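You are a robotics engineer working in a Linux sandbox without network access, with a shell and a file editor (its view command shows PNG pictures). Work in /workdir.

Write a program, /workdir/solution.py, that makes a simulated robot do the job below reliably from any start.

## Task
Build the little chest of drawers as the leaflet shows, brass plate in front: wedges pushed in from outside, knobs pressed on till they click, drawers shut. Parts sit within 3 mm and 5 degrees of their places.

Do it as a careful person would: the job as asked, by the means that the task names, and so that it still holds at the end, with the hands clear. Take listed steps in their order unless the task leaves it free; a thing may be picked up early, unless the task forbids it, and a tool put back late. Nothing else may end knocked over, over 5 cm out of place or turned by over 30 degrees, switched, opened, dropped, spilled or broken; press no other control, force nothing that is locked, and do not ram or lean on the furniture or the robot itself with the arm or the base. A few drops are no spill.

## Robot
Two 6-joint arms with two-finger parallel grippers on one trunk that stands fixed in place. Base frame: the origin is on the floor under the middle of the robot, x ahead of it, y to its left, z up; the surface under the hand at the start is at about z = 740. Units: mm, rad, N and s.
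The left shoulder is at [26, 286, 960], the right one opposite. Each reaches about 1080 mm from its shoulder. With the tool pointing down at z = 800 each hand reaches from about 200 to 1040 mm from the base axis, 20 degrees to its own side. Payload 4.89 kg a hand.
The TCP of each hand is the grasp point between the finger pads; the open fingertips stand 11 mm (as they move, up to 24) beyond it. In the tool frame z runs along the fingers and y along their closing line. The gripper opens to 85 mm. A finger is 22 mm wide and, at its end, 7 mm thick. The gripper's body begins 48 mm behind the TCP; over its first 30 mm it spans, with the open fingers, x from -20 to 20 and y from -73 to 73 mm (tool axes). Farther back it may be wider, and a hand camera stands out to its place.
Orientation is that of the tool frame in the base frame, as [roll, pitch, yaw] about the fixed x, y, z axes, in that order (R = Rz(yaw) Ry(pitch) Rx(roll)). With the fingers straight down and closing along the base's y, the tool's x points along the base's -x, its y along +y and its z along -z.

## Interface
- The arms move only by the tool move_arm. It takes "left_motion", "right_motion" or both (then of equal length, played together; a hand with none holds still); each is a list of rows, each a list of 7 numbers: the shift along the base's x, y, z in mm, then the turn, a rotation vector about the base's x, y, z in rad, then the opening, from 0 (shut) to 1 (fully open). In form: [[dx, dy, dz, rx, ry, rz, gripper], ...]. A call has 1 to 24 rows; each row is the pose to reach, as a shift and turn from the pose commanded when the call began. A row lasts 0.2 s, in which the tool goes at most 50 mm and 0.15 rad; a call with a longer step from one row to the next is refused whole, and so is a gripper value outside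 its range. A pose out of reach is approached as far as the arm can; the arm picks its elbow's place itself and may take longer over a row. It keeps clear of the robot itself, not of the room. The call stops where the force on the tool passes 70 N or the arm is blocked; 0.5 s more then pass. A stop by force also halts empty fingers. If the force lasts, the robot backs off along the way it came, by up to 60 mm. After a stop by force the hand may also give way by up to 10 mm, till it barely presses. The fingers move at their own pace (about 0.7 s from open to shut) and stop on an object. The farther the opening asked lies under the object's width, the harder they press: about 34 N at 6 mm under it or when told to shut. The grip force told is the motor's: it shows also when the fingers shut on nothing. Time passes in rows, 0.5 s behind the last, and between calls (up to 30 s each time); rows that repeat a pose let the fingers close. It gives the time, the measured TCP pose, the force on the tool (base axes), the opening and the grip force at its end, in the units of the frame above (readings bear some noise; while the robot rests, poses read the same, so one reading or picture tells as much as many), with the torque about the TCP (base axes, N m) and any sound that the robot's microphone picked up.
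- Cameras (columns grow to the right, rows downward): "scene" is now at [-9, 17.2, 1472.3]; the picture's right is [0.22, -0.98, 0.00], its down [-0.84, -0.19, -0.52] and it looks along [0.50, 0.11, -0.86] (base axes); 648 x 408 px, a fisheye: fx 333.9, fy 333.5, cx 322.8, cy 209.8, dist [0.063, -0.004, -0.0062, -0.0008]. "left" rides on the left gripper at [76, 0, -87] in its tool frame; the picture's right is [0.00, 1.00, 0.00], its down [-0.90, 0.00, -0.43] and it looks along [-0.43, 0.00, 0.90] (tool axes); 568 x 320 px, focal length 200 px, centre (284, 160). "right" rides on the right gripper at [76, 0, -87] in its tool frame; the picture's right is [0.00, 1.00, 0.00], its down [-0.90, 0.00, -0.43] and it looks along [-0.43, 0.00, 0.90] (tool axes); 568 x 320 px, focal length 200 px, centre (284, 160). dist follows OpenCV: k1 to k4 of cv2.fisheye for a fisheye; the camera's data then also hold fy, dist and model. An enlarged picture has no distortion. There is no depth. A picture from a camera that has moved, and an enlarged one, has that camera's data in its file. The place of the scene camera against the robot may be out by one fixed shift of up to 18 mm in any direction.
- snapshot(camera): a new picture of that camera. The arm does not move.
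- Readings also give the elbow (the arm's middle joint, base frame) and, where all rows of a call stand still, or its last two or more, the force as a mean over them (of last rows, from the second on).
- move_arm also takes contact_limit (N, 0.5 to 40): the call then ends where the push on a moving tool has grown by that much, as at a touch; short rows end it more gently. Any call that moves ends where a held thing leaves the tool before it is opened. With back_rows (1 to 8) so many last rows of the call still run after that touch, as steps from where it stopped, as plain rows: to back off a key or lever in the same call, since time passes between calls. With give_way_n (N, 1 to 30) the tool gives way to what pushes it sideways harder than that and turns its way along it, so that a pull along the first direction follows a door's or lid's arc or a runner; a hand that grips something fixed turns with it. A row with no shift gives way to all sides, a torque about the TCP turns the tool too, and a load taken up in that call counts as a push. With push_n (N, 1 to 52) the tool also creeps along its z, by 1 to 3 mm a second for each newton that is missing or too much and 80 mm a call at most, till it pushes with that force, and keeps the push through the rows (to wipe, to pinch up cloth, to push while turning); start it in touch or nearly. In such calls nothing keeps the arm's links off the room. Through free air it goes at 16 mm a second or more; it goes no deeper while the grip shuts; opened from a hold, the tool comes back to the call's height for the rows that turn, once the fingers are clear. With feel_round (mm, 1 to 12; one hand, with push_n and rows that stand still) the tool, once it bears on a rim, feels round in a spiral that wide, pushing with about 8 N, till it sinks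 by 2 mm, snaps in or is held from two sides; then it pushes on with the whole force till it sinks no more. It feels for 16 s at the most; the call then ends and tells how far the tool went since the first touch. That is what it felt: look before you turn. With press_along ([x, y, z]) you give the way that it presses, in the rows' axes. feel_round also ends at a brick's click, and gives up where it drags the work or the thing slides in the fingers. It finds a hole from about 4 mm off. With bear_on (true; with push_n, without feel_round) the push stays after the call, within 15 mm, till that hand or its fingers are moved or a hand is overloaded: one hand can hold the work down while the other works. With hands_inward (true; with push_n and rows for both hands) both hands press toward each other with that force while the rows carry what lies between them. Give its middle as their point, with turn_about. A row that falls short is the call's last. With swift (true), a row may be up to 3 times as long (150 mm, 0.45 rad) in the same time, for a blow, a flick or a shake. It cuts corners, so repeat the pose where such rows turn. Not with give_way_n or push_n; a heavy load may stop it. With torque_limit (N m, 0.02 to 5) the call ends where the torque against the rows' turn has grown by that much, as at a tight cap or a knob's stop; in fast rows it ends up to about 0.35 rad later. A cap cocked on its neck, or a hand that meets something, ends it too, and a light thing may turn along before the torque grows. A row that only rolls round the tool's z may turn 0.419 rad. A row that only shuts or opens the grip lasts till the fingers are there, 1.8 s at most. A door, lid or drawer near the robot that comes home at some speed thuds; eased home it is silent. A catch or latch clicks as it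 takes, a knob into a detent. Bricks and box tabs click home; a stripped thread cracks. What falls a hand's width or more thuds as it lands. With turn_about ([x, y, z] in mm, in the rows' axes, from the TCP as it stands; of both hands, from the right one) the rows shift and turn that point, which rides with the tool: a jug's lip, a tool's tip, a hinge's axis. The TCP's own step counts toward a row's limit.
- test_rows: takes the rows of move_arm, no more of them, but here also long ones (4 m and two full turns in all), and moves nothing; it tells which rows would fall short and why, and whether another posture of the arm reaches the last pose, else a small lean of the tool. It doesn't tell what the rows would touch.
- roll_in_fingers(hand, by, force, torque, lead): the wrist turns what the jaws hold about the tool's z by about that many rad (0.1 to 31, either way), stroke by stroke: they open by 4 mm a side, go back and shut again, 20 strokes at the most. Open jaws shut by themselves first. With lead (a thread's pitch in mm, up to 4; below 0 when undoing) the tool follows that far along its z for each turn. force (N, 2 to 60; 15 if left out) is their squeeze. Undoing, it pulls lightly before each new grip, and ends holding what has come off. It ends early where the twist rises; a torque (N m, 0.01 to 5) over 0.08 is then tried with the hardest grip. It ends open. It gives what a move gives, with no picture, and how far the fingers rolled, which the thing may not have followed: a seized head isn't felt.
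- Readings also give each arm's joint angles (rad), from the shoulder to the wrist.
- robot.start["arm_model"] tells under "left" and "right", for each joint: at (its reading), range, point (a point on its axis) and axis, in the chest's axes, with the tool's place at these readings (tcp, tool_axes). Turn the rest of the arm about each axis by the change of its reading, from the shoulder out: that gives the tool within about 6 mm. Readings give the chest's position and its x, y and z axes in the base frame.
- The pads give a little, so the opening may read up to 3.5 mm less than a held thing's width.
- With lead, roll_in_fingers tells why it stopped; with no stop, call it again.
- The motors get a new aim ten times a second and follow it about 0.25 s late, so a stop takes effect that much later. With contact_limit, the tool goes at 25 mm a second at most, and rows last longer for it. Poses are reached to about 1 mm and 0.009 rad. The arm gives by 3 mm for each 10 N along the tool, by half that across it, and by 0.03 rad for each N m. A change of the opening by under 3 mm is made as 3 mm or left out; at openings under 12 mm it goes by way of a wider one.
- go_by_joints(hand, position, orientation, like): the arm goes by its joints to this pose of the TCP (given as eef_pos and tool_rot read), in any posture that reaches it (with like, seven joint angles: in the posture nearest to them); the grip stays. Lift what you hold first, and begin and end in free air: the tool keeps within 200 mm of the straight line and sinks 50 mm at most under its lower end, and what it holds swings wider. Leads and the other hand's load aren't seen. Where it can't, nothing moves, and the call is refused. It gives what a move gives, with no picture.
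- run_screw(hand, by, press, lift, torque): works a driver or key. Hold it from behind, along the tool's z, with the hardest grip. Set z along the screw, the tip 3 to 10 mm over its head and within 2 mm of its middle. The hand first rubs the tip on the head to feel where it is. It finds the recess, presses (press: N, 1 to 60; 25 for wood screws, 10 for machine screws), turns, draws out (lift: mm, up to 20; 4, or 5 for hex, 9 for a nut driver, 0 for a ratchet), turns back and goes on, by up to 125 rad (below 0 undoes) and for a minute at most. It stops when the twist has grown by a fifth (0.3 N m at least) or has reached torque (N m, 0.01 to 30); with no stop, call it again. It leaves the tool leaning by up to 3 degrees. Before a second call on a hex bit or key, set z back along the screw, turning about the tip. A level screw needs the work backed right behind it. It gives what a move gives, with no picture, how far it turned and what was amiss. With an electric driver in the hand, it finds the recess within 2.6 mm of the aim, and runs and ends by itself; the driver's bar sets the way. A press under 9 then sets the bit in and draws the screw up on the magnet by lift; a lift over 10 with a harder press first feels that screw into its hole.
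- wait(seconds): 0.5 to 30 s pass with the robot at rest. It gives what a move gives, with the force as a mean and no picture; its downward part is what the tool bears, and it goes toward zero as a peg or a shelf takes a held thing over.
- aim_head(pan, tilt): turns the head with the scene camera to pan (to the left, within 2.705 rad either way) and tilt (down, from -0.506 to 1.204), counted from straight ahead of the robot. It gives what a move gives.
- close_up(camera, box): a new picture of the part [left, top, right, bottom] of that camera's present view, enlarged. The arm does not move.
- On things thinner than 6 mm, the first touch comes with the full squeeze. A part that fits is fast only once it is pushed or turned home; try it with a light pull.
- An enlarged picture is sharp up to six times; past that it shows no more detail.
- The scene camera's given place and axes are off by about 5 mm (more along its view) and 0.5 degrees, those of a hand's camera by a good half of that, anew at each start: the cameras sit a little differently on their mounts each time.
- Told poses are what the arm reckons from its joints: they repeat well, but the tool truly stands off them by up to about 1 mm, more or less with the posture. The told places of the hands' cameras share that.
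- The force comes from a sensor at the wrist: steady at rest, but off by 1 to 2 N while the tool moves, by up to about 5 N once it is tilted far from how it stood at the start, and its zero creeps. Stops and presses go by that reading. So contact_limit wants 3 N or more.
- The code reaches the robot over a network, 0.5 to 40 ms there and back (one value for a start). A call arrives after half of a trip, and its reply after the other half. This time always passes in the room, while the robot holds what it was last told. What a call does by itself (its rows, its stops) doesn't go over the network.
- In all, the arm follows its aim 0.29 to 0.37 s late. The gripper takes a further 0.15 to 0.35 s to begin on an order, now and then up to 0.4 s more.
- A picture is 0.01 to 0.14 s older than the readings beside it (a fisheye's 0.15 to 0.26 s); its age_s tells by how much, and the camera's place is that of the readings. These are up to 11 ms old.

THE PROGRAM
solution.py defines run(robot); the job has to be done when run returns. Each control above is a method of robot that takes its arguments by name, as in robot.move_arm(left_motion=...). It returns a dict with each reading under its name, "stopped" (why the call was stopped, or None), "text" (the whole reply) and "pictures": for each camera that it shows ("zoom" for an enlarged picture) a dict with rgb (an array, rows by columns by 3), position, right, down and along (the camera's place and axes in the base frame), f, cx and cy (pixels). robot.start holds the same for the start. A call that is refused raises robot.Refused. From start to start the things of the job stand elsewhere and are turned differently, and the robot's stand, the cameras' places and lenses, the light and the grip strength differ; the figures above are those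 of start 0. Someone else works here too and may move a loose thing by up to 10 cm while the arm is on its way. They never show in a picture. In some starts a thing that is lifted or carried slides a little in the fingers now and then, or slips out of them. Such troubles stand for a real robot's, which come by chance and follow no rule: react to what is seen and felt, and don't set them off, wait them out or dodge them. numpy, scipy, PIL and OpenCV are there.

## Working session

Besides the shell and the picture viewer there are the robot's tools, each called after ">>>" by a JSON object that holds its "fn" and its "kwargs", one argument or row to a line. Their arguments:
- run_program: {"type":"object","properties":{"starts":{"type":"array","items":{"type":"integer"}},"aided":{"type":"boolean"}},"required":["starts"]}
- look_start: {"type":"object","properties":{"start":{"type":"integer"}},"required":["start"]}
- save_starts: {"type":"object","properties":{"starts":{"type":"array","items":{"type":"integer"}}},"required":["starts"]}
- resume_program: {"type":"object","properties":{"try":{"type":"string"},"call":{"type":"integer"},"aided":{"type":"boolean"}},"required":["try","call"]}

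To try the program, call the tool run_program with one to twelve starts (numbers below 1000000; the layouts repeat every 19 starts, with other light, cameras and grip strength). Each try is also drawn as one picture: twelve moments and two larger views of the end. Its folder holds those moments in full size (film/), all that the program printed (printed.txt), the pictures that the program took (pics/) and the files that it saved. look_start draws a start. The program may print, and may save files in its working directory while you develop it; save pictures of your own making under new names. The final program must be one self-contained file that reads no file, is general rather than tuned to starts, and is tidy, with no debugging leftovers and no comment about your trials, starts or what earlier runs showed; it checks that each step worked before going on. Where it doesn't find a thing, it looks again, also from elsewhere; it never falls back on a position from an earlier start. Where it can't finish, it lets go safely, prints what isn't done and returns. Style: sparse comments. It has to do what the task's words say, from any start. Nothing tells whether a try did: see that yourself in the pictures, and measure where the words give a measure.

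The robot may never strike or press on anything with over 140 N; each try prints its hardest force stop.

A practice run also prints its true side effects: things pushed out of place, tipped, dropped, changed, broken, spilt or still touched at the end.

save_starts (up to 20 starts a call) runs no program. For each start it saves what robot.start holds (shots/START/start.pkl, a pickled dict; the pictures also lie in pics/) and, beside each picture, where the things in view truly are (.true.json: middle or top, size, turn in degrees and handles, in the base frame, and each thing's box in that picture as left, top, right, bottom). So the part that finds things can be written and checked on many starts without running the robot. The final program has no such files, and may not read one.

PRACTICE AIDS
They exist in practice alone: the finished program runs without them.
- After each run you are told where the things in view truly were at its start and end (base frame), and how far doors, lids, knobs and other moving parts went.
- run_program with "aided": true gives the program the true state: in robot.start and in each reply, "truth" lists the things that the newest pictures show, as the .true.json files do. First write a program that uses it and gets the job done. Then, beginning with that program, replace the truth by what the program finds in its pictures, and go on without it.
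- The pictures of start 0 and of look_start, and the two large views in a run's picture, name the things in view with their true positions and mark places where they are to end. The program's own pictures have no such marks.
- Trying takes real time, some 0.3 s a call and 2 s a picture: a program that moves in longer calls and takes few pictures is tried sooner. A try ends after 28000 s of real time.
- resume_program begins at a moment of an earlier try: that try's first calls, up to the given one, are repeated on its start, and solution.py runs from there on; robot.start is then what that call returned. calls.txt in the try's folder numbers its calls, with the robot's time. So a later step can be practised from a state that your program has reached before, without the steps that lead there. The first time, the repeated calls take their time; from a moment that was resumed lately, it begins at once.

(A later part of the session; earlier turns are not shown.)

View /workdir/runs/002_start3/film.png

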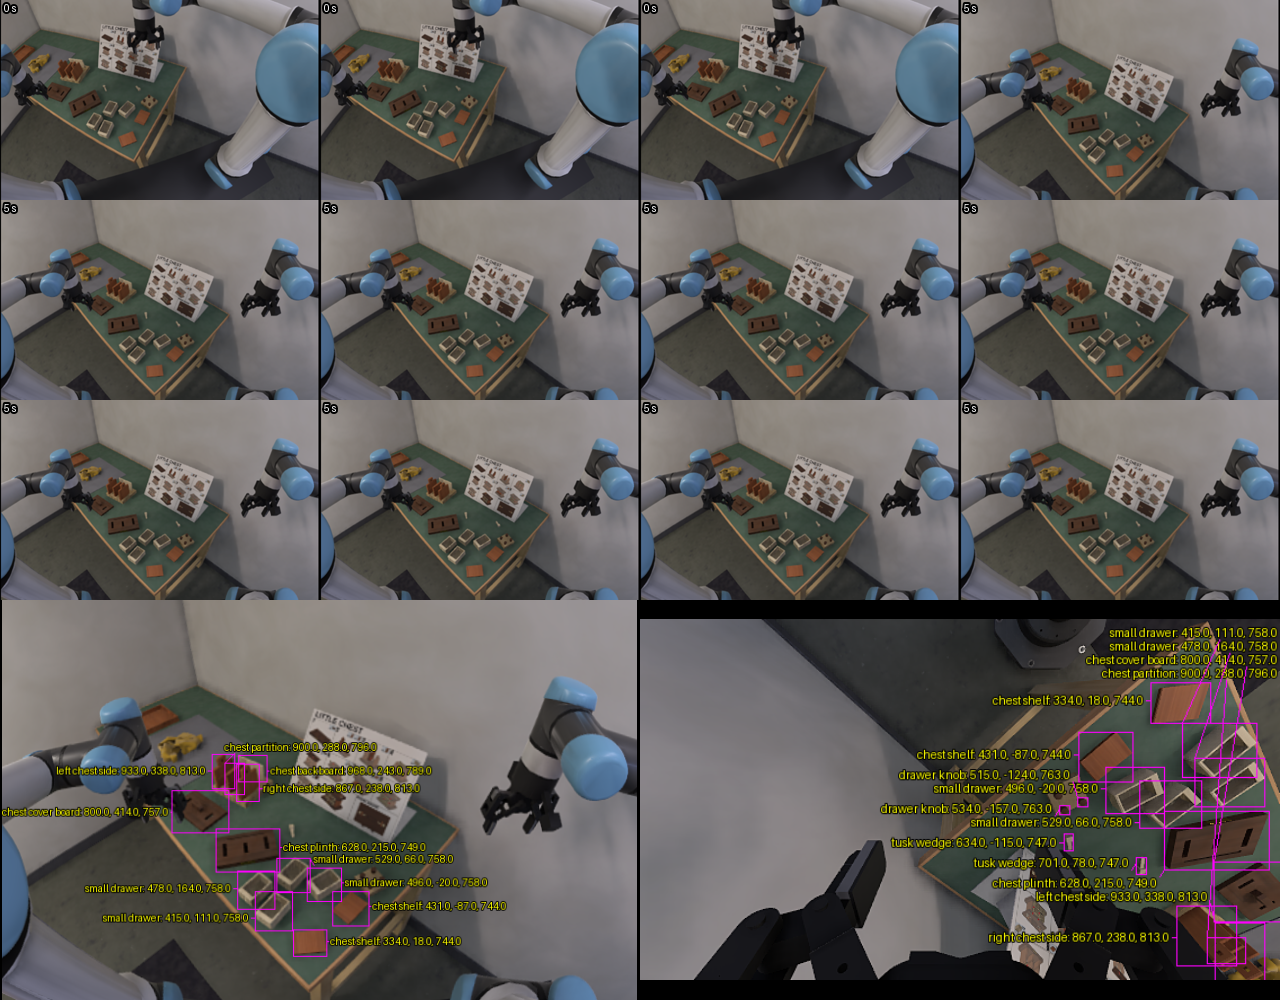

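```bash
cd /workdir; cat > solution.py <<'E'
import numpy as np
from PIL import Image
def run(robot):
    r=robot.aim_head(pan=0.0,tilt=0.75)
    r=robot.move_arm(right_motion=[[-10*i,-15*i,0,0,0,0,1] for i in range(1,15)])
    for b in ([290,105,445,245],[305,108,385,168],[360,120,440,180],[295,150,375,210],[350,170,430,240],[205,145,285,205],[205,225,295,285],[230,255,390,340]):
        r=robot.close_up(camera='scene',box=b)
        z=r['pictures']['zoom']
        print(r['text'], {k:(v if k!='rgb' else v.shape) for k,v in z.items()})
E
```

```text
(no output)
```

>>> {"fn": "run_program", "kwargs": {
  "starts": [3]
}}

```text
start 3: the program ran to its end; ended at 5 s after 10 calls; force stops 0; side effects: none; picture: runs/003_start3/film.png
truly, at the start (base frame, mm): chest plinth middle [628.0, 215.0, 749.0], turned -76.0 degrees; left chest side middle [933.0, 338.0, 813.0], turned -124.0 degrees; right chest side middle [867.0, 238.0, 813.0], turned -124.0 degrees; chest partition middle [900.0, 288.0, 796.0], turned -124.0 degrees; chest backboard middle [968.0, 243.0, 789.0], turned -124.0 degrees; chest shelf middle [334.0, 18.0, 744.0], turned -174.0 degrees; chest shelf middle [431.0, -87.0, 744.0], turned -133.0 degrees; chest cover board middle [800.0, 414.0, 757.0], turned -128.0 degrees; tusk wedge middle [701.0, 78.0, 747.0], turned -171.0 degrees; tusk wedge middle [634.0, -115.0, 747.0], turned 20.0 degrees; small drawer middle [478.0, 164.0, 758.0], turned -130.0 degrees; small drawer middle [415.0, 111.0, 758.0], turned -125.0 degrees; small drawer middle [529.0, 66.0, 758.0], turned -128.0 degrees; small drawer middle [496.0, -20.0, 758.0], turned -144.0 degrees; drawer knob middle [515.0, -124.0, 763.0], turned -150.0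 degrees; drawer knob middle [534.0, -157.0, 763.0], turned -150.0 degrees
truly, at the end (base frame, mm): chest plinth middle [628.0, 215.0, 749.0], turned -76.0 degrees; left chest side middle [933.0, 338.0, 813.0], turned -124.0 degrees; right chest side middle [867.0, 238.0, 813.0], turned -124.0 degrees; chest partition middle [900.0, 288.0, 796.0], turned -124.0 degrees; chest backboard middle [968.0, 243.0, 789.0], turned -124.0 degrees; chest shelf middle [334.0, 18.0, 744.0], turned -174.0 degrees; chest shelf middle [431.0, -87.0, 744.0], turned -133.0 degrees; chest cover board middle [800.0, 414.0, 757.0], turned -128.0 degrees; tusk wedge middle [701.0, 78.0, 747.0], turned -171.0 degrees; tusk wedge middle [634.0, -115.0, 747.0], turned 20.0 degrees; small drawer middle [478.0, 164.0, 758.0], turned -130.0 degrees; small drawer middle [415.0, 111.0, 758.0], turned -125.0 degrees; small drawer middle [529.0, 66.0, 758.0], turned -128.0 degrees; small drawer middle [496.0, -20.0, 758.0], turned -144.0 degrees; drawer knob middle [515.0, -124.0, 763.0], turned -150.0 degrees; drawer knob middle [534.0, -157.0, 763.0], turned -150.0 degrees
n {'position': array([ 1.2500e+01, -2.0000e-01,  1.4971e+03]), 'right': array([-0.0014, -1.    ,  0.    ]), 'down': array([-0.6825,  0.001 , -0.7309]), 'along': array([ 0.7309, -0.001 , -0.6825]), 'f': 1316.2, 'cx': 133.3, 'cy': 472.3, 'age_s': 0.225, 'rgb': (648, 648, 3)}
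7.24 times; it has an f, cx and cy of its own {'position': array([ 1.2500e+01, -1.0000e-01,  1.4971e+03]), 'right': array([-0.0014, -1.    ,  0.    ]), 'down': array([-0.6825,  0.001 , -0.7309]), 'along': array([ 0.7309, -0.001 , -0.6825]), 'f': 2417.3, 'cx': 157.0, 'cy': 858.4, 'age_s': 0.219, 'rgb': (648, 648, 3)}
7.24 times; it has an f, cx and cy of its own {'position': array([ 1.2500e+01, -1.0000e-01,  1.4971e+03]), 'right': array([-0.0014, -1.    ,  0.    ]), 'down': array([-0.6825,  0.001 , -0.7309]), 'along': array([ 0.7309, -0.001 , -0.6825]), 'f': 2417.3, 'cx': -259.9, 'cy': 776.4, 'age_s': 0.222, 'rgb': (648, 648, 3)}
7.24 times; it has an f, cx and cy of its own {'position': array([ 1.2600e+01, -1.0000e-01,  1.4971e+03]), 'right': array([-0.0014, -1.    ,  0.    ]), 'down': array([-0.6826,  0.001 , -0.7308]), 'along': array([ 0.7308, -0.001 , -0.6826]), 'f': 2417.3, 'cx': 233.7, 'cy': 543.6, 'age_s': 0.215, 'rgb': (648, 648, 3)}
7.24 times; it has an f, cx and cy of its own {'position': array([ 1.2600e+01, -1.0000e-01,  1.4971e+03]), 'right': array([-0.0014, -1.    ,  0.    ]), 'down': array([-0.6825,  0.0009, -0.7308]), 'along': array([ 0.7308, -0.001 , -0.6825]), 'f': 2417.3, 'cx': -175.7, 'cy': 360.0, 'age_s': 0.209, 'rgb': (648, 648, 3)}
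7.24 times; it has an f, cx and cy of its own {'position': array([ 1.2400e+01, -1.0000e-01,  1.4971e+03]), 'right': array([-0.0013, -1.    ,  0.    ]), 'down': array([-0.6825,  0.0009, -0.7309]), 'along': array([ 0.7309, -0.001 , -0.6825]), 'f': 2417.3, 'cx': 907.0, 'cy': 586.8, 'age_s': 0.212, 'rgb': (648, 648, 3)}
6.77 times; it has an f, cx and cy of its own {'position': array([ 1.2500e+01, -1.0000e-01,  1.4971e+03]), 'right': array([-0.0013, -1.    ,  0.    ]), 'down': array([-0.6825,  0.0009, -0.7309]), 'along': array([ 0.7309, -0.001 , -0.6825]), 'f': 2259.2, 'cx': 836.6, 'cy': 4.9, 'age_s': 0.216, 'rgb': (648, 648, 3)}
3.81 times; it has an f, cx and cy of its own {'position': array([ 1.2600e+01, -1.0000e-01,  1.4971e+03]), 'right': array([-0.0014, -1.    ,  0.    ]), 'down': array([-0.6826,  0.0009, -0.7308]), 'along': array([ 0.7308, -0.001 , -0.6826]), 'f': 1273.4, 'cx': 377.6, 'cy': -28.0, 'age_s': 0.209, 'rgb': (648, 648, 3)}
```

```bash
cd /workdir; ls runs/003_start3/pics; python3 - <<'E'
from PIL import Image
import glob
fs=sorted(glob.glob('runs/003_start3/pics/*zoom*.png'))
print(fs)
m=Image.new('RGB',(648*2,648*2))
for i,f in enumerate(fs[1:5]): m.paste(Image.open(f),((i%2)*648,(i//2)*648))
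m.save('pics/m1.png')
m=Image.new('RGB',(648*2,648*2))
for i,f in enumerate([fs[0]]+fs[5:8]): m.paste(Image.open(f),((i%2)*648,(i//2)*648))
m.save('pics/m2.png')
E
```

```text
000_left.json
000_left.png
000_right.json
000_right.png
000_scene.json
000_scene.png
003_zoom.json
003_zoom.png
004_zoom.json
004_zoom.png
005_zoom.json
005_zoom.png
006_zoom.json
006_zoom.png
007_zoom.json
007_zoom.png
008_zoom.json
008_zoom.png
010_zoom.json
010_zoom.png
011_zoom.json
011_zoom.png
['runs/003_start3/pics/003_zoom.png', 'runs/003_start3/pics/004_zoom.png', 'runs/003_start3/pics/005_zoom.png', 'runs/003_start3/pics/006_zoom.png', 'runs/003_start3/pics/007_zoom.png', 'runs/003_start3/pics/008_zoom.png', 'runs/003_start3/pics/010_zoom.png', 'runs/003_start3/pics/011_zoom.png']
```

View /workdir/pics/m1.png

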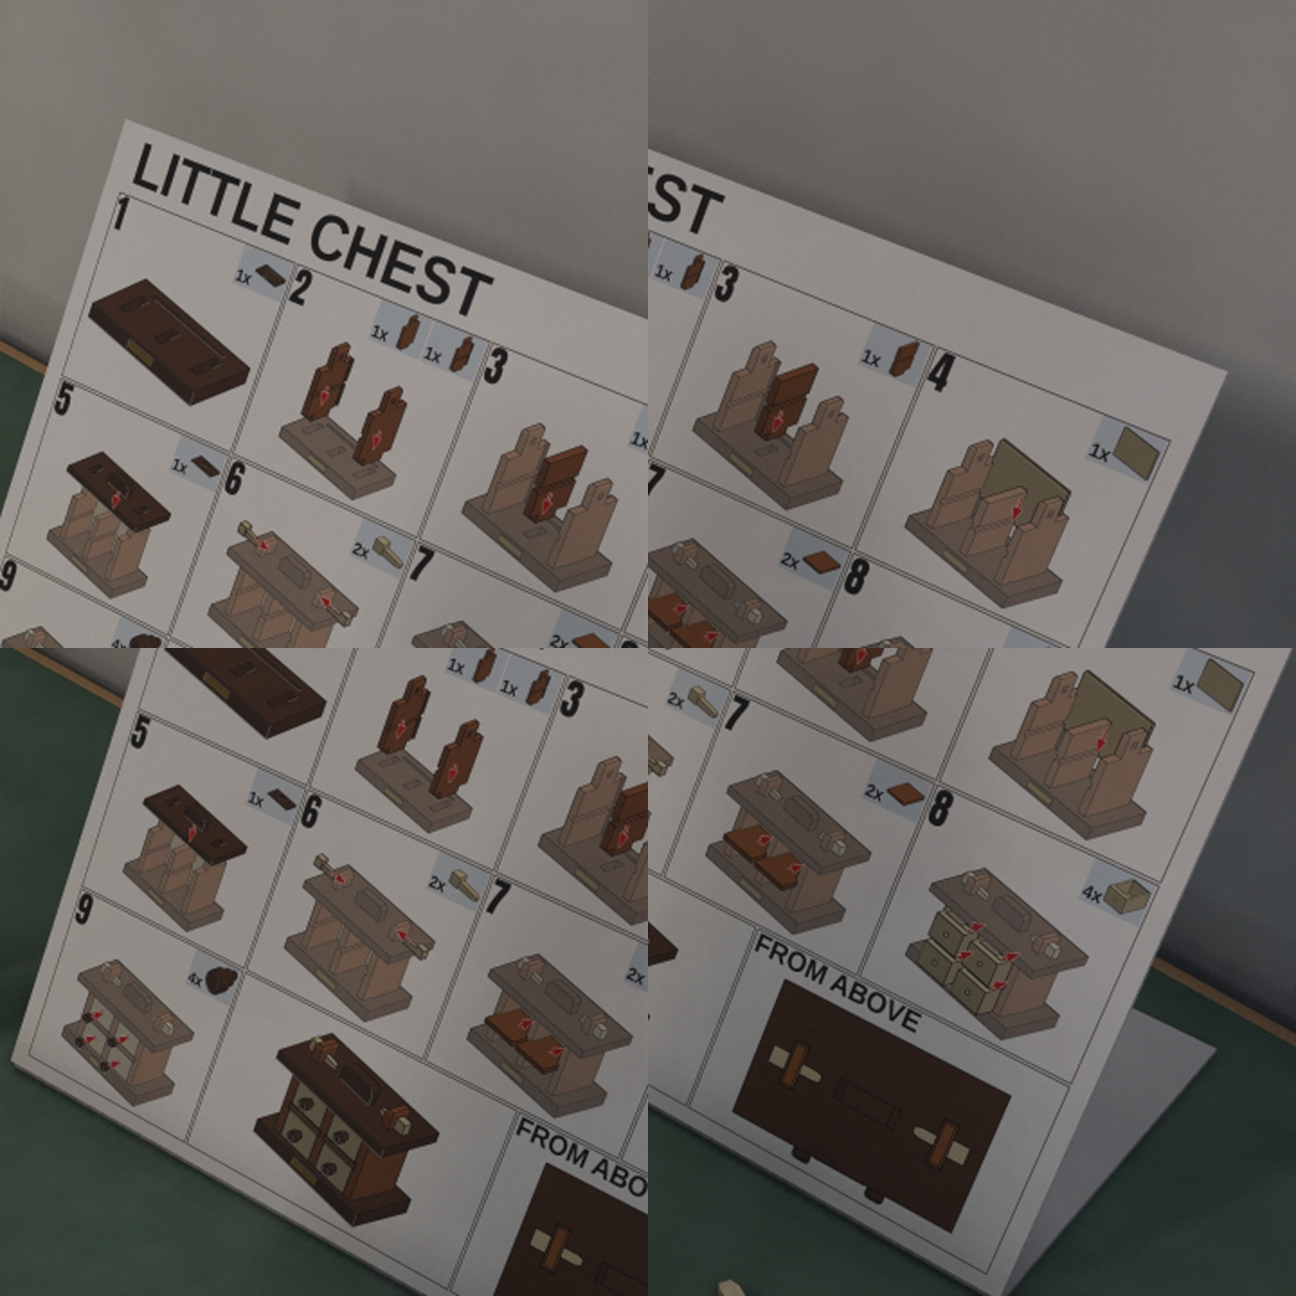

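View /workdir/pics/m2.png

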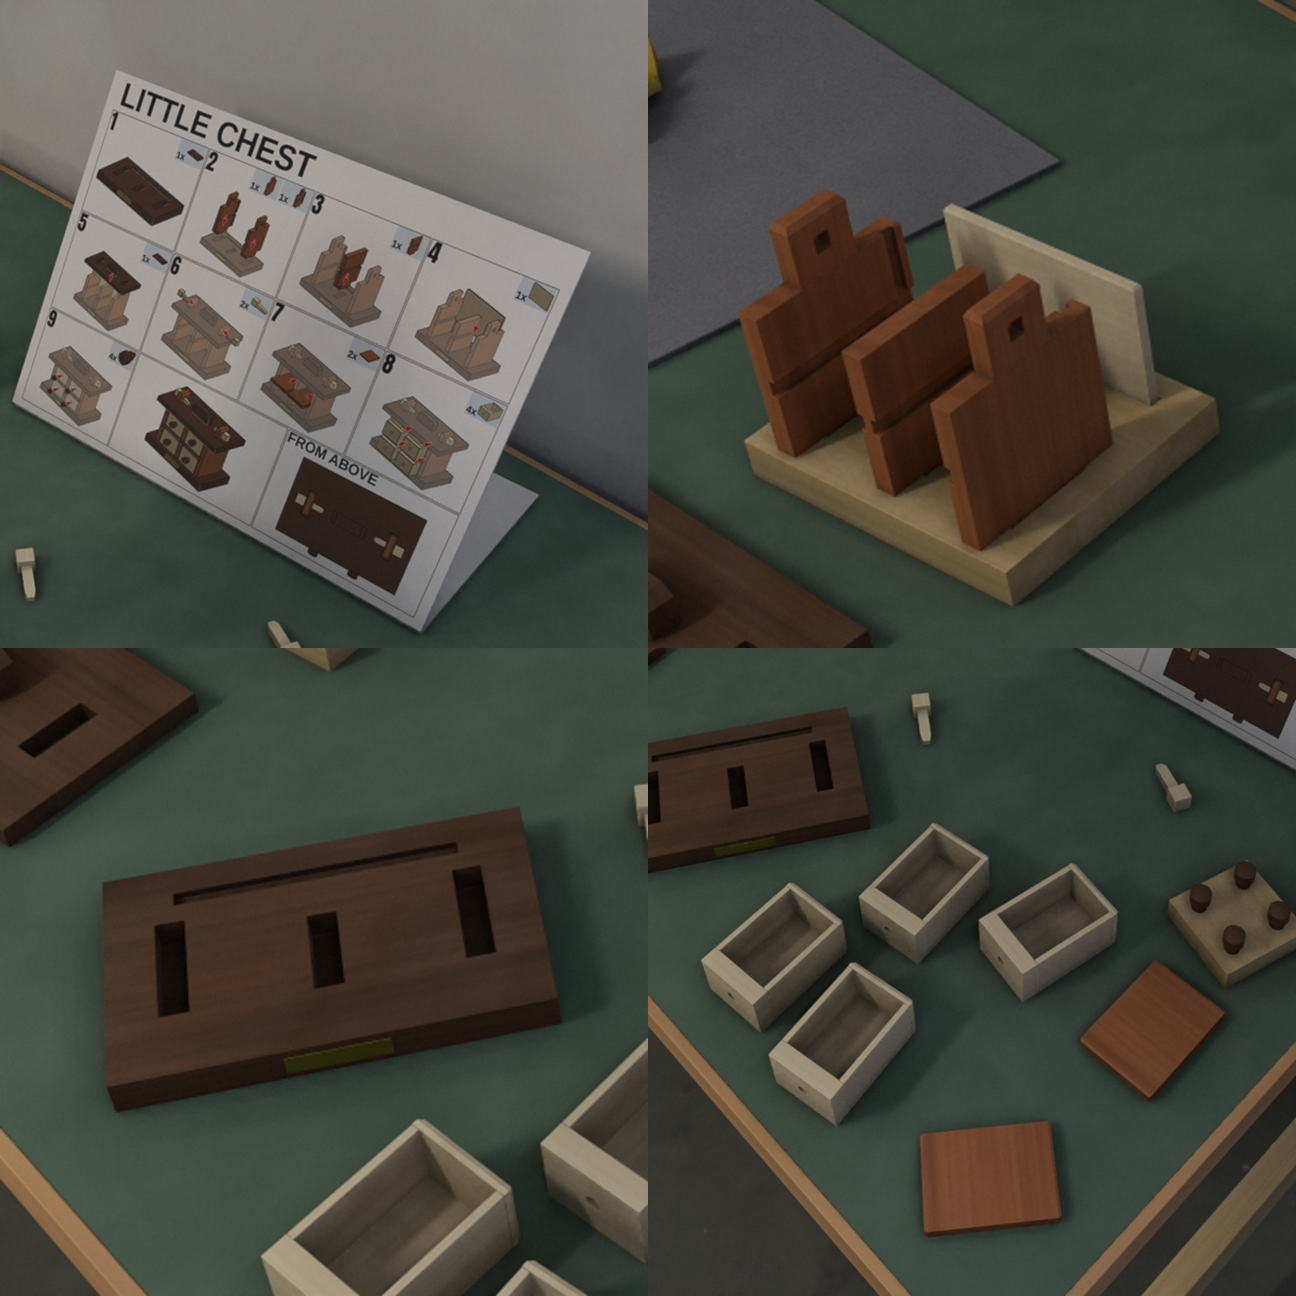

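```bash
mkdir -p /workdir/dev && cd /workdir && cat > dev/mini.py <<'E'
import numpy as np, pickle, time
from scipy.spatial.transform import Rotation as Rot
def Rz(a): return Rot.from_euler('z',a).as_matrix()
def Ry(a): return Rot.from_euler('y',a).as_matrix()
def Rx(a): return Rot.from_euler('x',a).as_matrix()
DOWN=np.diag([-1.,1,-1])
def tool(heading,tilt=0.):
    return Rz(np.radians(heading))@Ry(-np.radians(tilt))@DOWN
CAMP=np.array([76,0,-87.]); CAMA=np.array([-.431,0,.9024])
class Bot:
    def __init__(s,robot):
        s.r=robot; s.last=robot.start; s.grip={'left':1.,'right':1.}; s.log=[]
    def pose(s,h):
        return np.array(s.last[h+'_eef_pos'],float),Rot.from_euler('xyz',s.last[h+'_tool_rot']).as_matrix()
    def go(s,h,p,R=None,g=None,step=40,**kw):
        p0,R0=s.pose(h); R=R0 if R is None else R
        if g is not None: s.grip[h]=g
        d=np.array(p,float)-p0; w=Rot.from_matrix(R@R0.T).as_rotvec()
        n=int(max(np.linalg.norm(d)/step,np.linalg.norm(w)/.13))+1
        done=0
        while done<n:
            k=min(24,n-done)
            rows=[[*(d*i/n),*(w*i/n),s.grip[h]] for i in range(1,k+1)]
            s.last=s.r.move_arm(**{h+'_motion':[[float(x) for x in r] for r in rows]},**kw); done+=k
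            if s.last['stopped']: print('STOP',s.last['stopped']); break
        e=np.linalg.norm(s.pose(h)[0]-p)
        if e>3: print('short',h,p,e,s.last['text'][-300:])
        return s.last
    def shot(s,h,P,rad,tag=''):
        p,R=s.pose(h); c=p+R@CAMP
        ax=np.array([R@[0,1,0],R@[-.9024,0,-.431],R@CAMA]); q=ax@(np.array(P)-c)
        u,v=284+200*q[0]/q[2],160+200*q[1]/q[2]; r=200*rad/q[2]
        box=[int(max(0,u-r)),int(max(0,v-r)),int(min(568,u+r)),int(min(320,v+r))]
        z=s.r.close_up(camera=h,box=box)['pictures']['zoom']
        s.log.append(dict(tag=tag,hand=h,pic=z,tcp=p,R=R))
        return z
    def view(s,h,P,heading,tilt,dist,rad,tag='',up=12):
        R=tool(heading,tilt); d=R@(Ry(np.radians(-up))@CAMA)
        p=np.array(P)-dist*d-R@CAMP
        p0,_=s.pose(h); zt=max(p0[2],p[2],930)
        s.go(h,[p0[0],p0[1],zt]); s.go(h,[p[0],p[1],zt],R); s.go(h,p,R); s.last=s.r.wait(seconds=.5)
        return s.shot(h,P,rad,tag)
    def save(s,name): pickle.dump(s.log,open(name,'wb'))
E
cat dev/mini.py > solution.py; cat >> solution.py <<'E'
def run(robot):
    b=Bot(robot); t=time.time()
    b.go('left',[400,450,1000]); 
    for hd,tl in ((0,-25),(90,0),(-90,0),(0,20)):
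        b.view('right',[412,33,758],hd,tl,260,115,'plinth')
    b.view('right',[525,-20,747],0,-25,190,35,'wedge')
    b.view('right',[525,-20,747],70,25,190,35,'wedge')
    b.view('right',[600,-97,747],20,25,190,35,'wedge')
    b.view('right',[654,-226,760],0,0,200,70,'knobs')
    b.view('right',[654,-226,760],60,25,200,70,'knobs')
    b.view('right',[419,-222,760],0,-25,200,60,'drawer')
    b.view('right',[419,-222,760],0,25,200,60,'drawer')
    b.view('right',[419,-222,760],120,10,200,60,'drawer')
    b.view('right',[464,-313,744],40,25,200,60,'shelf')
    b.view('right',[464,-313,744],0,-25,200,60,'shelf')
    b.go('right',[450,-400,1000],tool(0))
    b.view('left',[311,260,757],0,-25,260,115,'cover')
    b.view('left',[311,260,757],-60,15,260,115,'cover')
    for hd,tl in ((0,-25),(0,25),(-60,15),(60,15),(120,10)):
        b.view('left',[470,250,810],hd,tl,290,115,'rack')
    b.save('geo0.pkl'); print(time.time()-t, b.last['clock'])
    import os; print(os.getcwd())
E
```

```text
(no output)
```

>>> {"fn": "run_program", "kwargs": {
  "starts": [0],
  "aided": true
}}

```text
start 0: the program ran to its end; ended at 137 s after 108 calls; force stops 0; side effects: none; picture: runs/004_start0/film.png
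truly, at the start (base frame, mm): chest plinth middle [412.0, 33.0, 749.0], turned -99.0 degrees; left chest side middle [449.0, 305.0, 813.0], turned -83.0 degrees; right chest side middle [463.0, 186.0, 813.0], turned -83.0 degrees; chest partition middle [456.0, 245.0, 796.0], turned -83.0 degrees; chest backboard middle [537.0, 255.0, 789.0], turned -83.0 degrees; chest shelf middle [310.0, -328.0, 744.0], turned 169.0 degrees; chest shelf middle [464.0, -313.0, 744.0], turned -83.0 degrees; chest cover board middle [311.0, 260.0, 757.0], turned -89.0 degrees; tusk wedge middle [525.0, -20.0, 747.0], turned 161.0 degrees; tusk wedge middle [600.0, -97.0, 747.0], turned 114.0 degrees; small drawer middle [262.0, 7.0, 758.0], turned -69.0 degrees; small drawer middle [291.0, -164.0, 758.0], turned -120.0 degrees; small drawer middle [411.0, -118.0, 758.0], turned -104.0 degrees; small drawer middle [419.0, -222.0, 758.0], turned -96.0 degrees; drawer knob middle [636.0, -233.0, 763.0], turned -69.0 degrees; drawer knob middle [672.0, -219.0, 763.0], turned -69.0 degrees
truly, at the end (base frame, mm): chest plinth middle [412.0, 33.0, 749.0], turned -99.0 degrees; left chest side middle [449.0, 305.0, 813.0], turned -83.0 degrees; right chest side middle [463.0, 186.0, 813.0], turned -83.0 degrees; chest partition middle [456.0, 245.0, 796.0], turned -83.0 degrees; chest backboard middle [537.0, 255.0, 789.0], turned -83.0 degrees; chest shelf middle [310.0, -328.0, 744.0], turned 169.0 degrees; chest shelf middle [464.0, -313.0, 744.0], turned -83.0 degrees; chest cover board middle [311.0, 260.0, 757.0], turned -89.0 degrees; tusk wedge middle [525.0, -20.0, 747.0], turned 161.0 degrees; tusk wedge middle [600.0, -97.0, 747.0], turned 114.0 degrees; small drawer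 middle [262.0, 7.0, 758.0], turned -69.0 degrees; small drawer middle [291.0, -164.0, 758.0], turned -120.0 degrees; small drawer middle [411.0, -118.0, 758.0], turned -104.0 degrees; small drawer middle [419.0, -222.0, 758.0], turned -96.0 degrees; drawer knob middle [636.0, -233.0, 763.0], turned -69.0 degrees; drawer knob middle [672.0, -219.0, 763.0], turned -69.0 degrees
short right [ 347.18922424 -222.          805.53149228] 24.181597143797067 far as the arm can: row 4 (row 4: the arm would meet the robot's body; short by 25.0 mm and 0.0 rad)
right joints allow a turn about the tool's z of: [2.618, -3.316]
chest position: [-0.0, 0.1, 959.8]
chest axes: [[1.0, 0.0001, 0.0], [-0.0001, 1.0, 0.0], [0.0, 0.0, 1.0]]
head pan, tilt: [0.22, 1.03]
short right [ 408.98975427 -359.1590769   789.53149228] 22.27651692750263 far as the arm can: row 4 (row 4: the arm would meet the robot's body; short by 22.0 mm and 0.0 rad)
right joints allow a turn about the tool's z of: [4.189, -1.745]
chest position: [-0.0, 0.1, 959.8]
chest axes: [[1.0, 0.0001, 0.0], [-0.0001, 1.0, 0.0], [0.0, 0.0, 1.0]]
head pan, tilt: [0.22, 1.03]
short left [np.float64(255.78218080522424), np.float64(355.6400683285035), 930] 25.78642069423256  angles: [-0.297, -0.246, 0.0, 2.157, 1.911, 1.574, -0.297]
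right_elbow: [-37.1, -383.2, 1372.1]
left joints allow a turn about the tool's z of: [0.0, -2.094]
chest position: [-0.0, 0.0, 959.8]
chest axes: [[1.0, 0.0001, 0.0], [-0.0001, 1.0, 0.0001], [0.0, -0.0001, 1.0]]
head pan, tilt: [0.22, 1.03]
short left [255.78218081 355.64006833 850.81203987] 81.7042137669529 .2
right_joint angles: [-0.297, -0.246, 0.0, 2.157, 1.911, 1.574, -0.297]
right_elbow: [-37.1, -383.2, 1372.1]
left joints allow a turn about the tool's z of: [0.0, -2.094]
chest position: [-0.0, 0.1, 959.8]
chest axes: [[1.0, 0.0, 0.0], [0.0, 1.0, 0.0], [0.0, 0.0, 1.0]]
head pan, tilt: [0.22, 1.03]
short left [318.33314389 250.         897.04906911] 3.7846997574375294 
right_joint angles: [-0.295, -0.244, 0.0, 2.155, 1.913, 1.574, -0.297]
right_elbow: [-35.9, -382.9, 1372.2]
left joints allow a turn about the tool's z of: [3.142, -2.793]
chest position: [-0.0, 0.1, 959.8]
chest axes: [[1.0, 0.0, 0.0], [0.0, 1.0, 0.0], [0.0, 0.0, 1.0]]
head pan, tilt: [0.22, 1.03]
129.55915594100952 136.7
/workdir/runs/004_start0
```

```bash
cd /workdir; cat > dev/mont.py <<'E'
import sys,numpy as np,cv2
def mont(ims,cols,name,size=None,gamma=1.0):
    ims=[i if size is None else cv2.resize(i,(size,int(size*i.shape[0]/i.shape[1])),interpolation=cv2.INTER_AREA) for i in ims]
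    H=max(i.shape[0] for i in ims);W=max(i.shape[1] for i in ims)
    rows=(len(ims)+cols-1)//cols
    m=np.zeros((H*rows,W*cols,3),np.uint8)
    for k,i in enumerate(ims): m[k//cols*H:k//cols*H+i.shape[0],k%cols*W:k%cols*W+i.shape[1]]=i
    if gamma!=1: m=(255*(m/255.)**gamma).astype(np.uint8)
    cv2.imwrite(name,m[...,::-1])
if __name__=='__main__':
    name,cols,size=sys.argv[1],int(sys.argv[2]),int(sys.argv[3])
    mont([cv2.imread(f)[...,::-1] for f in sys.argv[4:]],cols,name,size or None,0.8)
E
python3 - <<'E'
import pickle,sys
sys.path.insert(0,'dev')
from mont import mont
L=pickle.load(open('runs/004_start0/geo0.pkl','rb'))
for i,l in enumerate(L): print(i,l['tag'],l['pic']['rgb'].shape,l['pic']['f'])
I=[l['pic']['rgb'] for l in L]
mont(I[0:4]+I[14:16],3,'pics/m1.png',gamma=.7)
mont(I[4:13],3,'pics/m2.png',gamma=.8)
mont(I[16:21]+[I[13]],3,'pics/m3.png',gamma=.8)
E
```

```text
0 plinth (320, 568, 3) 354.2
1 plinth (320, 568, 3) 354.2
2 plinth (320, 568, 3) 354.2
3 plinth (320, 568, 3) 354.2
4 wedge (320, 568, 3) 854.8
5 wedge (320, 568, 3) 843.5
6 wedge (320, 568, 3) 854.8
7 knobs (320, 568, 3) 445.2
8 knobs (320, 568, 3) 448.3
9 drawer (320, 568, 3) 521.2
10 drawer (320, 568, 3) 562.4
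11 drawer (320, 568, 3) 521.2
12 shelf (320, 568, 3) 557.5
13 shelf (320, 568, 3) 525.5
14 cover (320, 568, 3) 354.2
15 cover (320, 568, 3) 421.8
16 rack (320, 568, 3) 395.7
17 rack (320, 568, 3) 398.2
18 rack (320, 568, 3) 393.3
19 rack (320, 568, 3) 395.7
20 rack (320, 568, 3) 395.7
```

View /workdir/pics/m1.png

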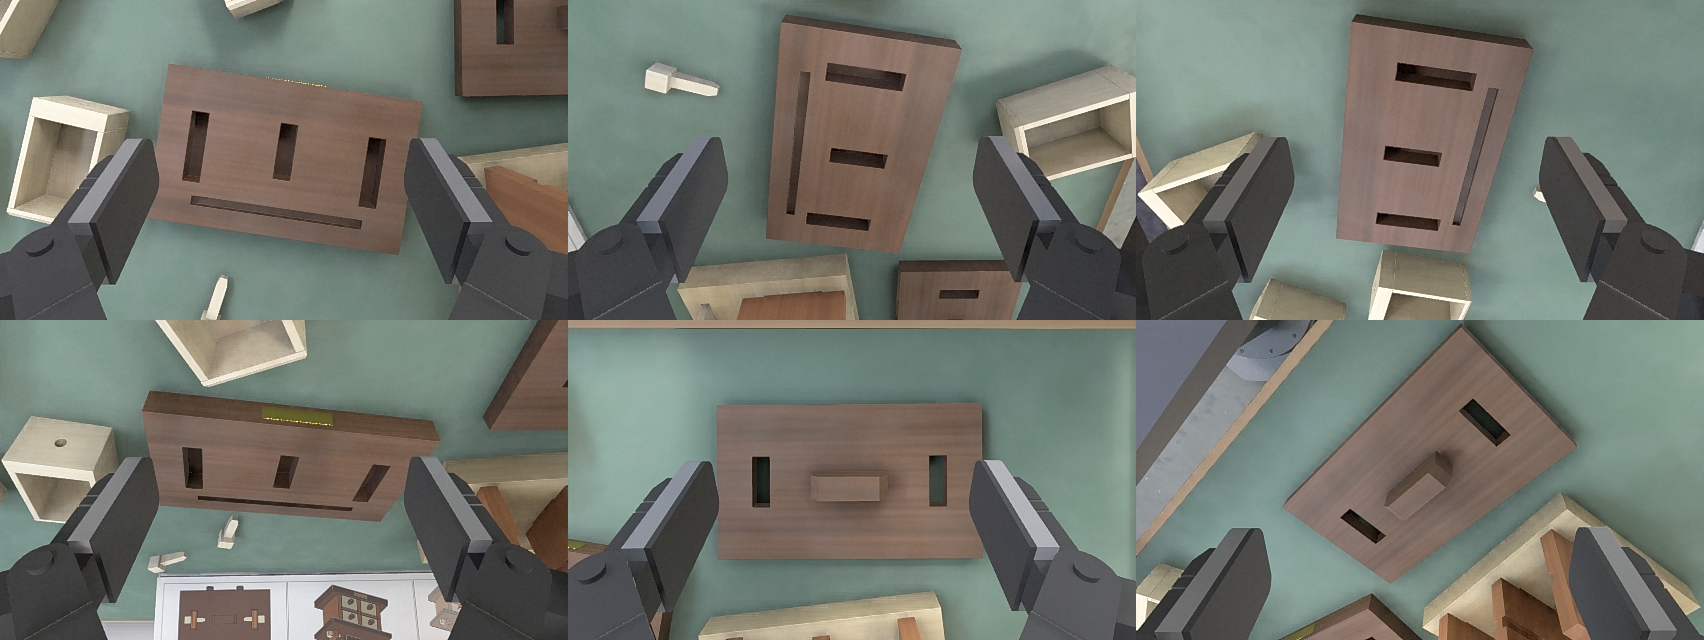

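View /workdir/pics/m2.png

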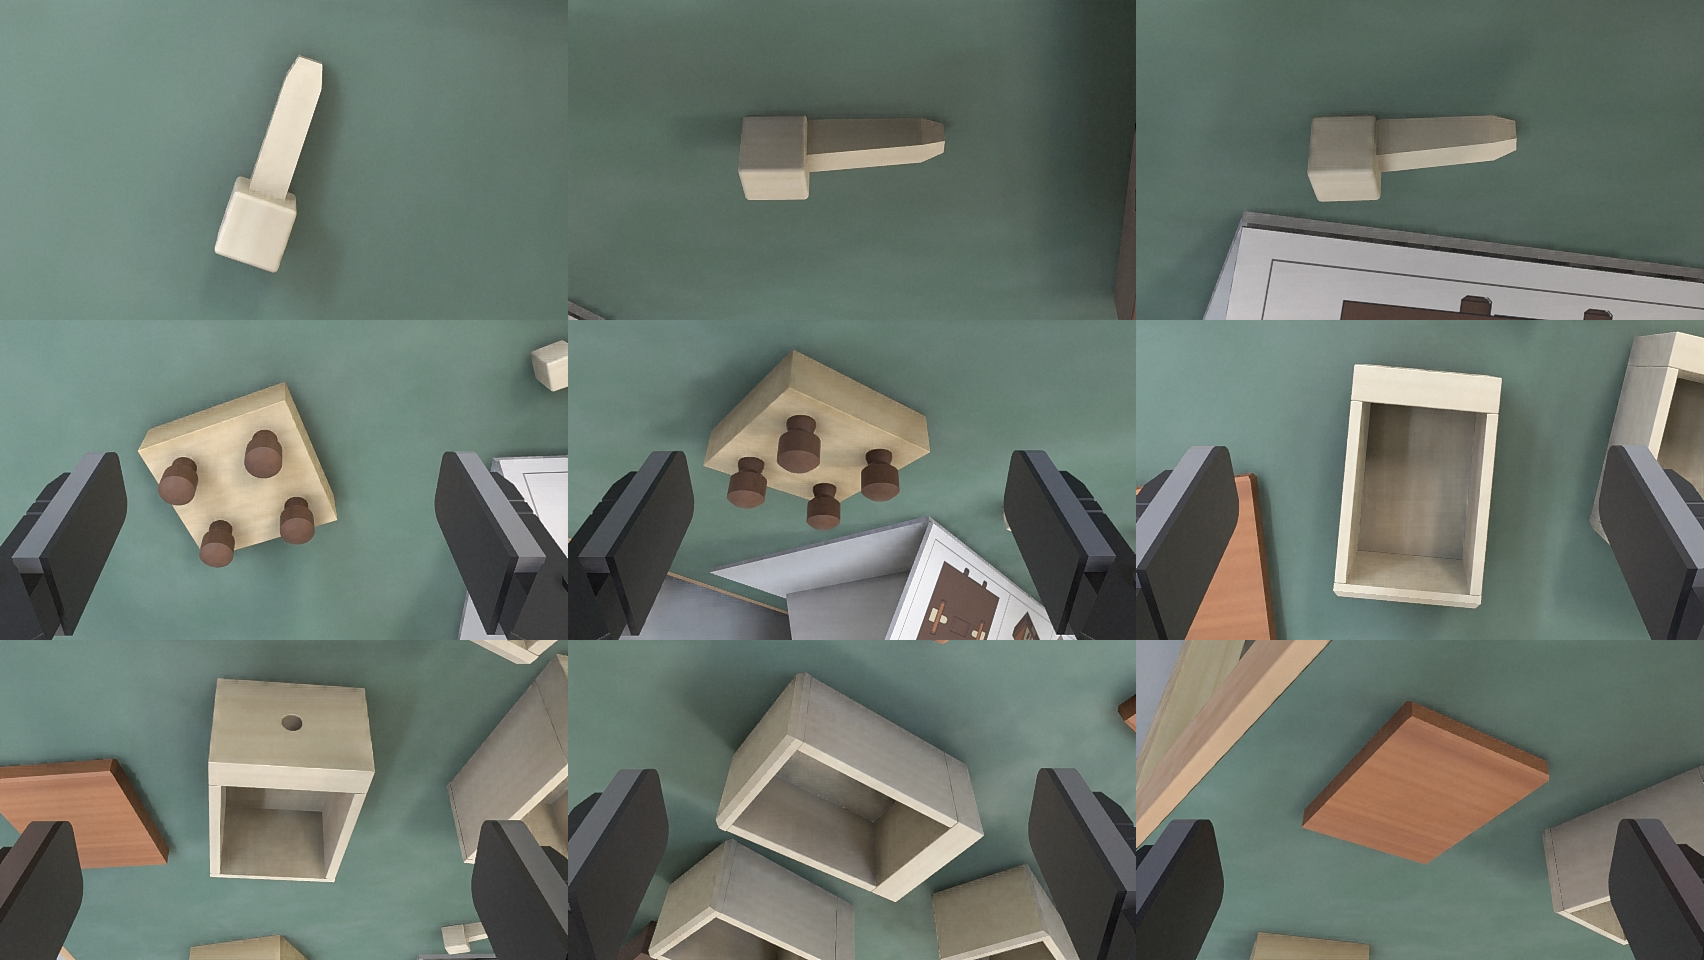

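View /workdir/pics/m3.png

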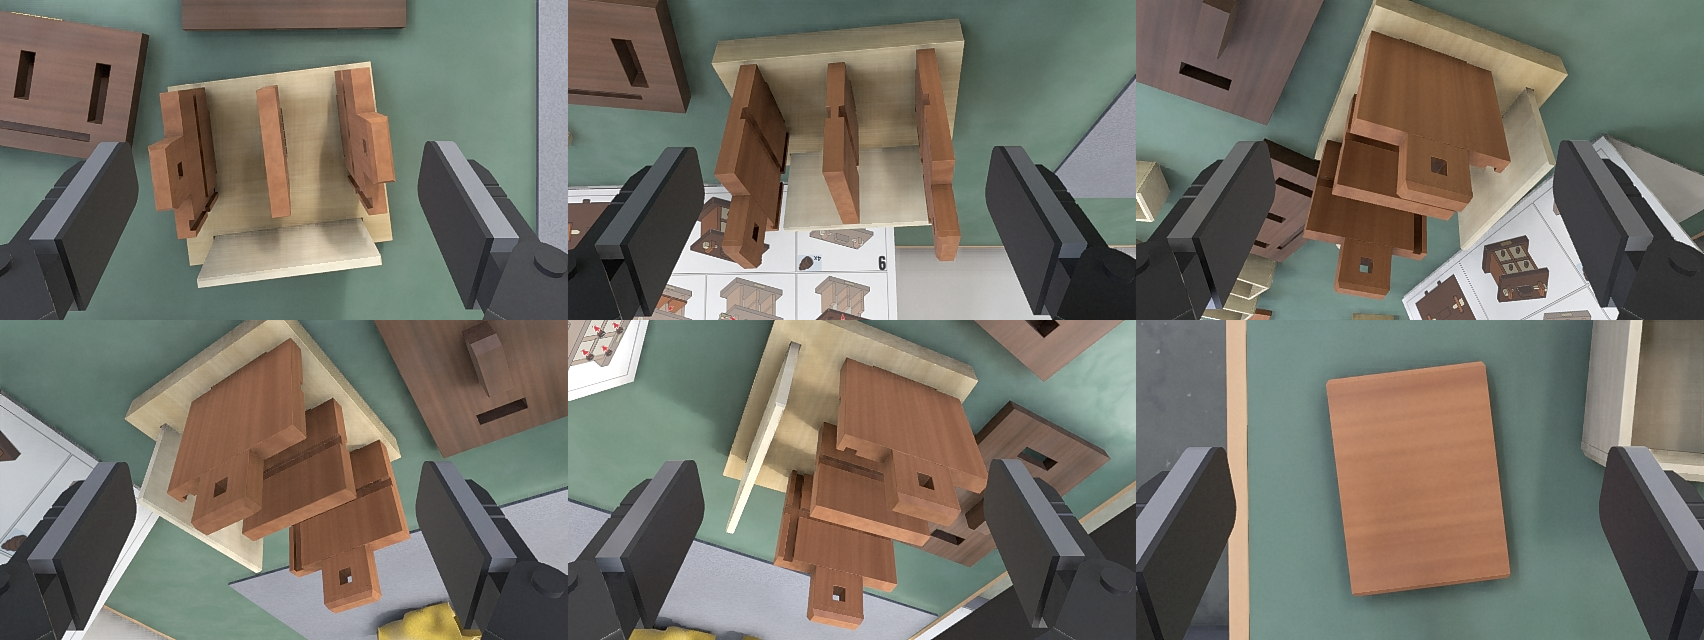

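```bash
cd /workdir; cat > dev/ortho.py <<'E'
import numpy as np,cv2,pickle
from mini import *
def K(p): return np.array([p['right'],p['down'],p['along']]),np.array(p['position'])
def proj(p,P):
    A,c=K(p); q=(P-c)@A.T
    return np.stack([p['cx']+p['f']*q[...,0]/q[...,2],p['cy']+p['f']*q[...,1]/q[...,2]],-1)
def ortho(p,o,ex,ey,xr,yr,s=4,grid=10,gamma=.7):
    xs=np.arange(xr[0],xr[1],1/s); ys=np.arange(yr[1],yr[0],-1/s)
    P=np.array(o)+xs[None,:,None]*np.array(ex)+ys[:,None,None]*np.array(ey)
    uv=proj(p,P).astype(np.float32)-.5
    im=cv2.remap(p['rgb'],uv[...,0],uv[...,1],cv2.INTER_CUBIC)
    im=(255*(im/255.)**gamma).astype(np.uint8)
    for x in range(int(np.ceil(xr[0]/grid))*grid,xr[1],grid):
        for y in range(int(np.ceil(yr[0]/grid))*grid,yr[1],grid):
            cv2.circle(im,(int((x-xr[0])*s),int((yr[1]-y)*s)),1 if x and y else 2,(0,255,255),-1)
    return im
E
python3 - <<'E'
import sys; sys.path.insert(0,'dev')
from ortho import *; from mont import mont
L=pickle.load(open('runs/004_start0/geo0.pkl','rb'))
R=Rz(np.radians(-99)); a=ortho(L[0]['pic'],[412,33,758],R[:,0],R[:,1],(-100,100),(-65,65))
R=Rz(np.radians(-89)); b=ortho(L[14]['pic'],[311,260,752],R[:,0],R[:,1],(-100,100),(-65,65))
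R=Rz(np.radians(-83)); c=ortho(L[19]['pic'],np.array([463,186,763])+6*R[:,0],R[:,1],R[:,2],(-100,100),(-10,120))
d=ortho(L[18]['pic'],np.array([449,305,763])-6*R[:,0],R[:,1],R[:,2],(-100,100),(-10,120))
mont([a,b,c,d],2,'pics/m1.png')
E
```

```text
(no output)
```

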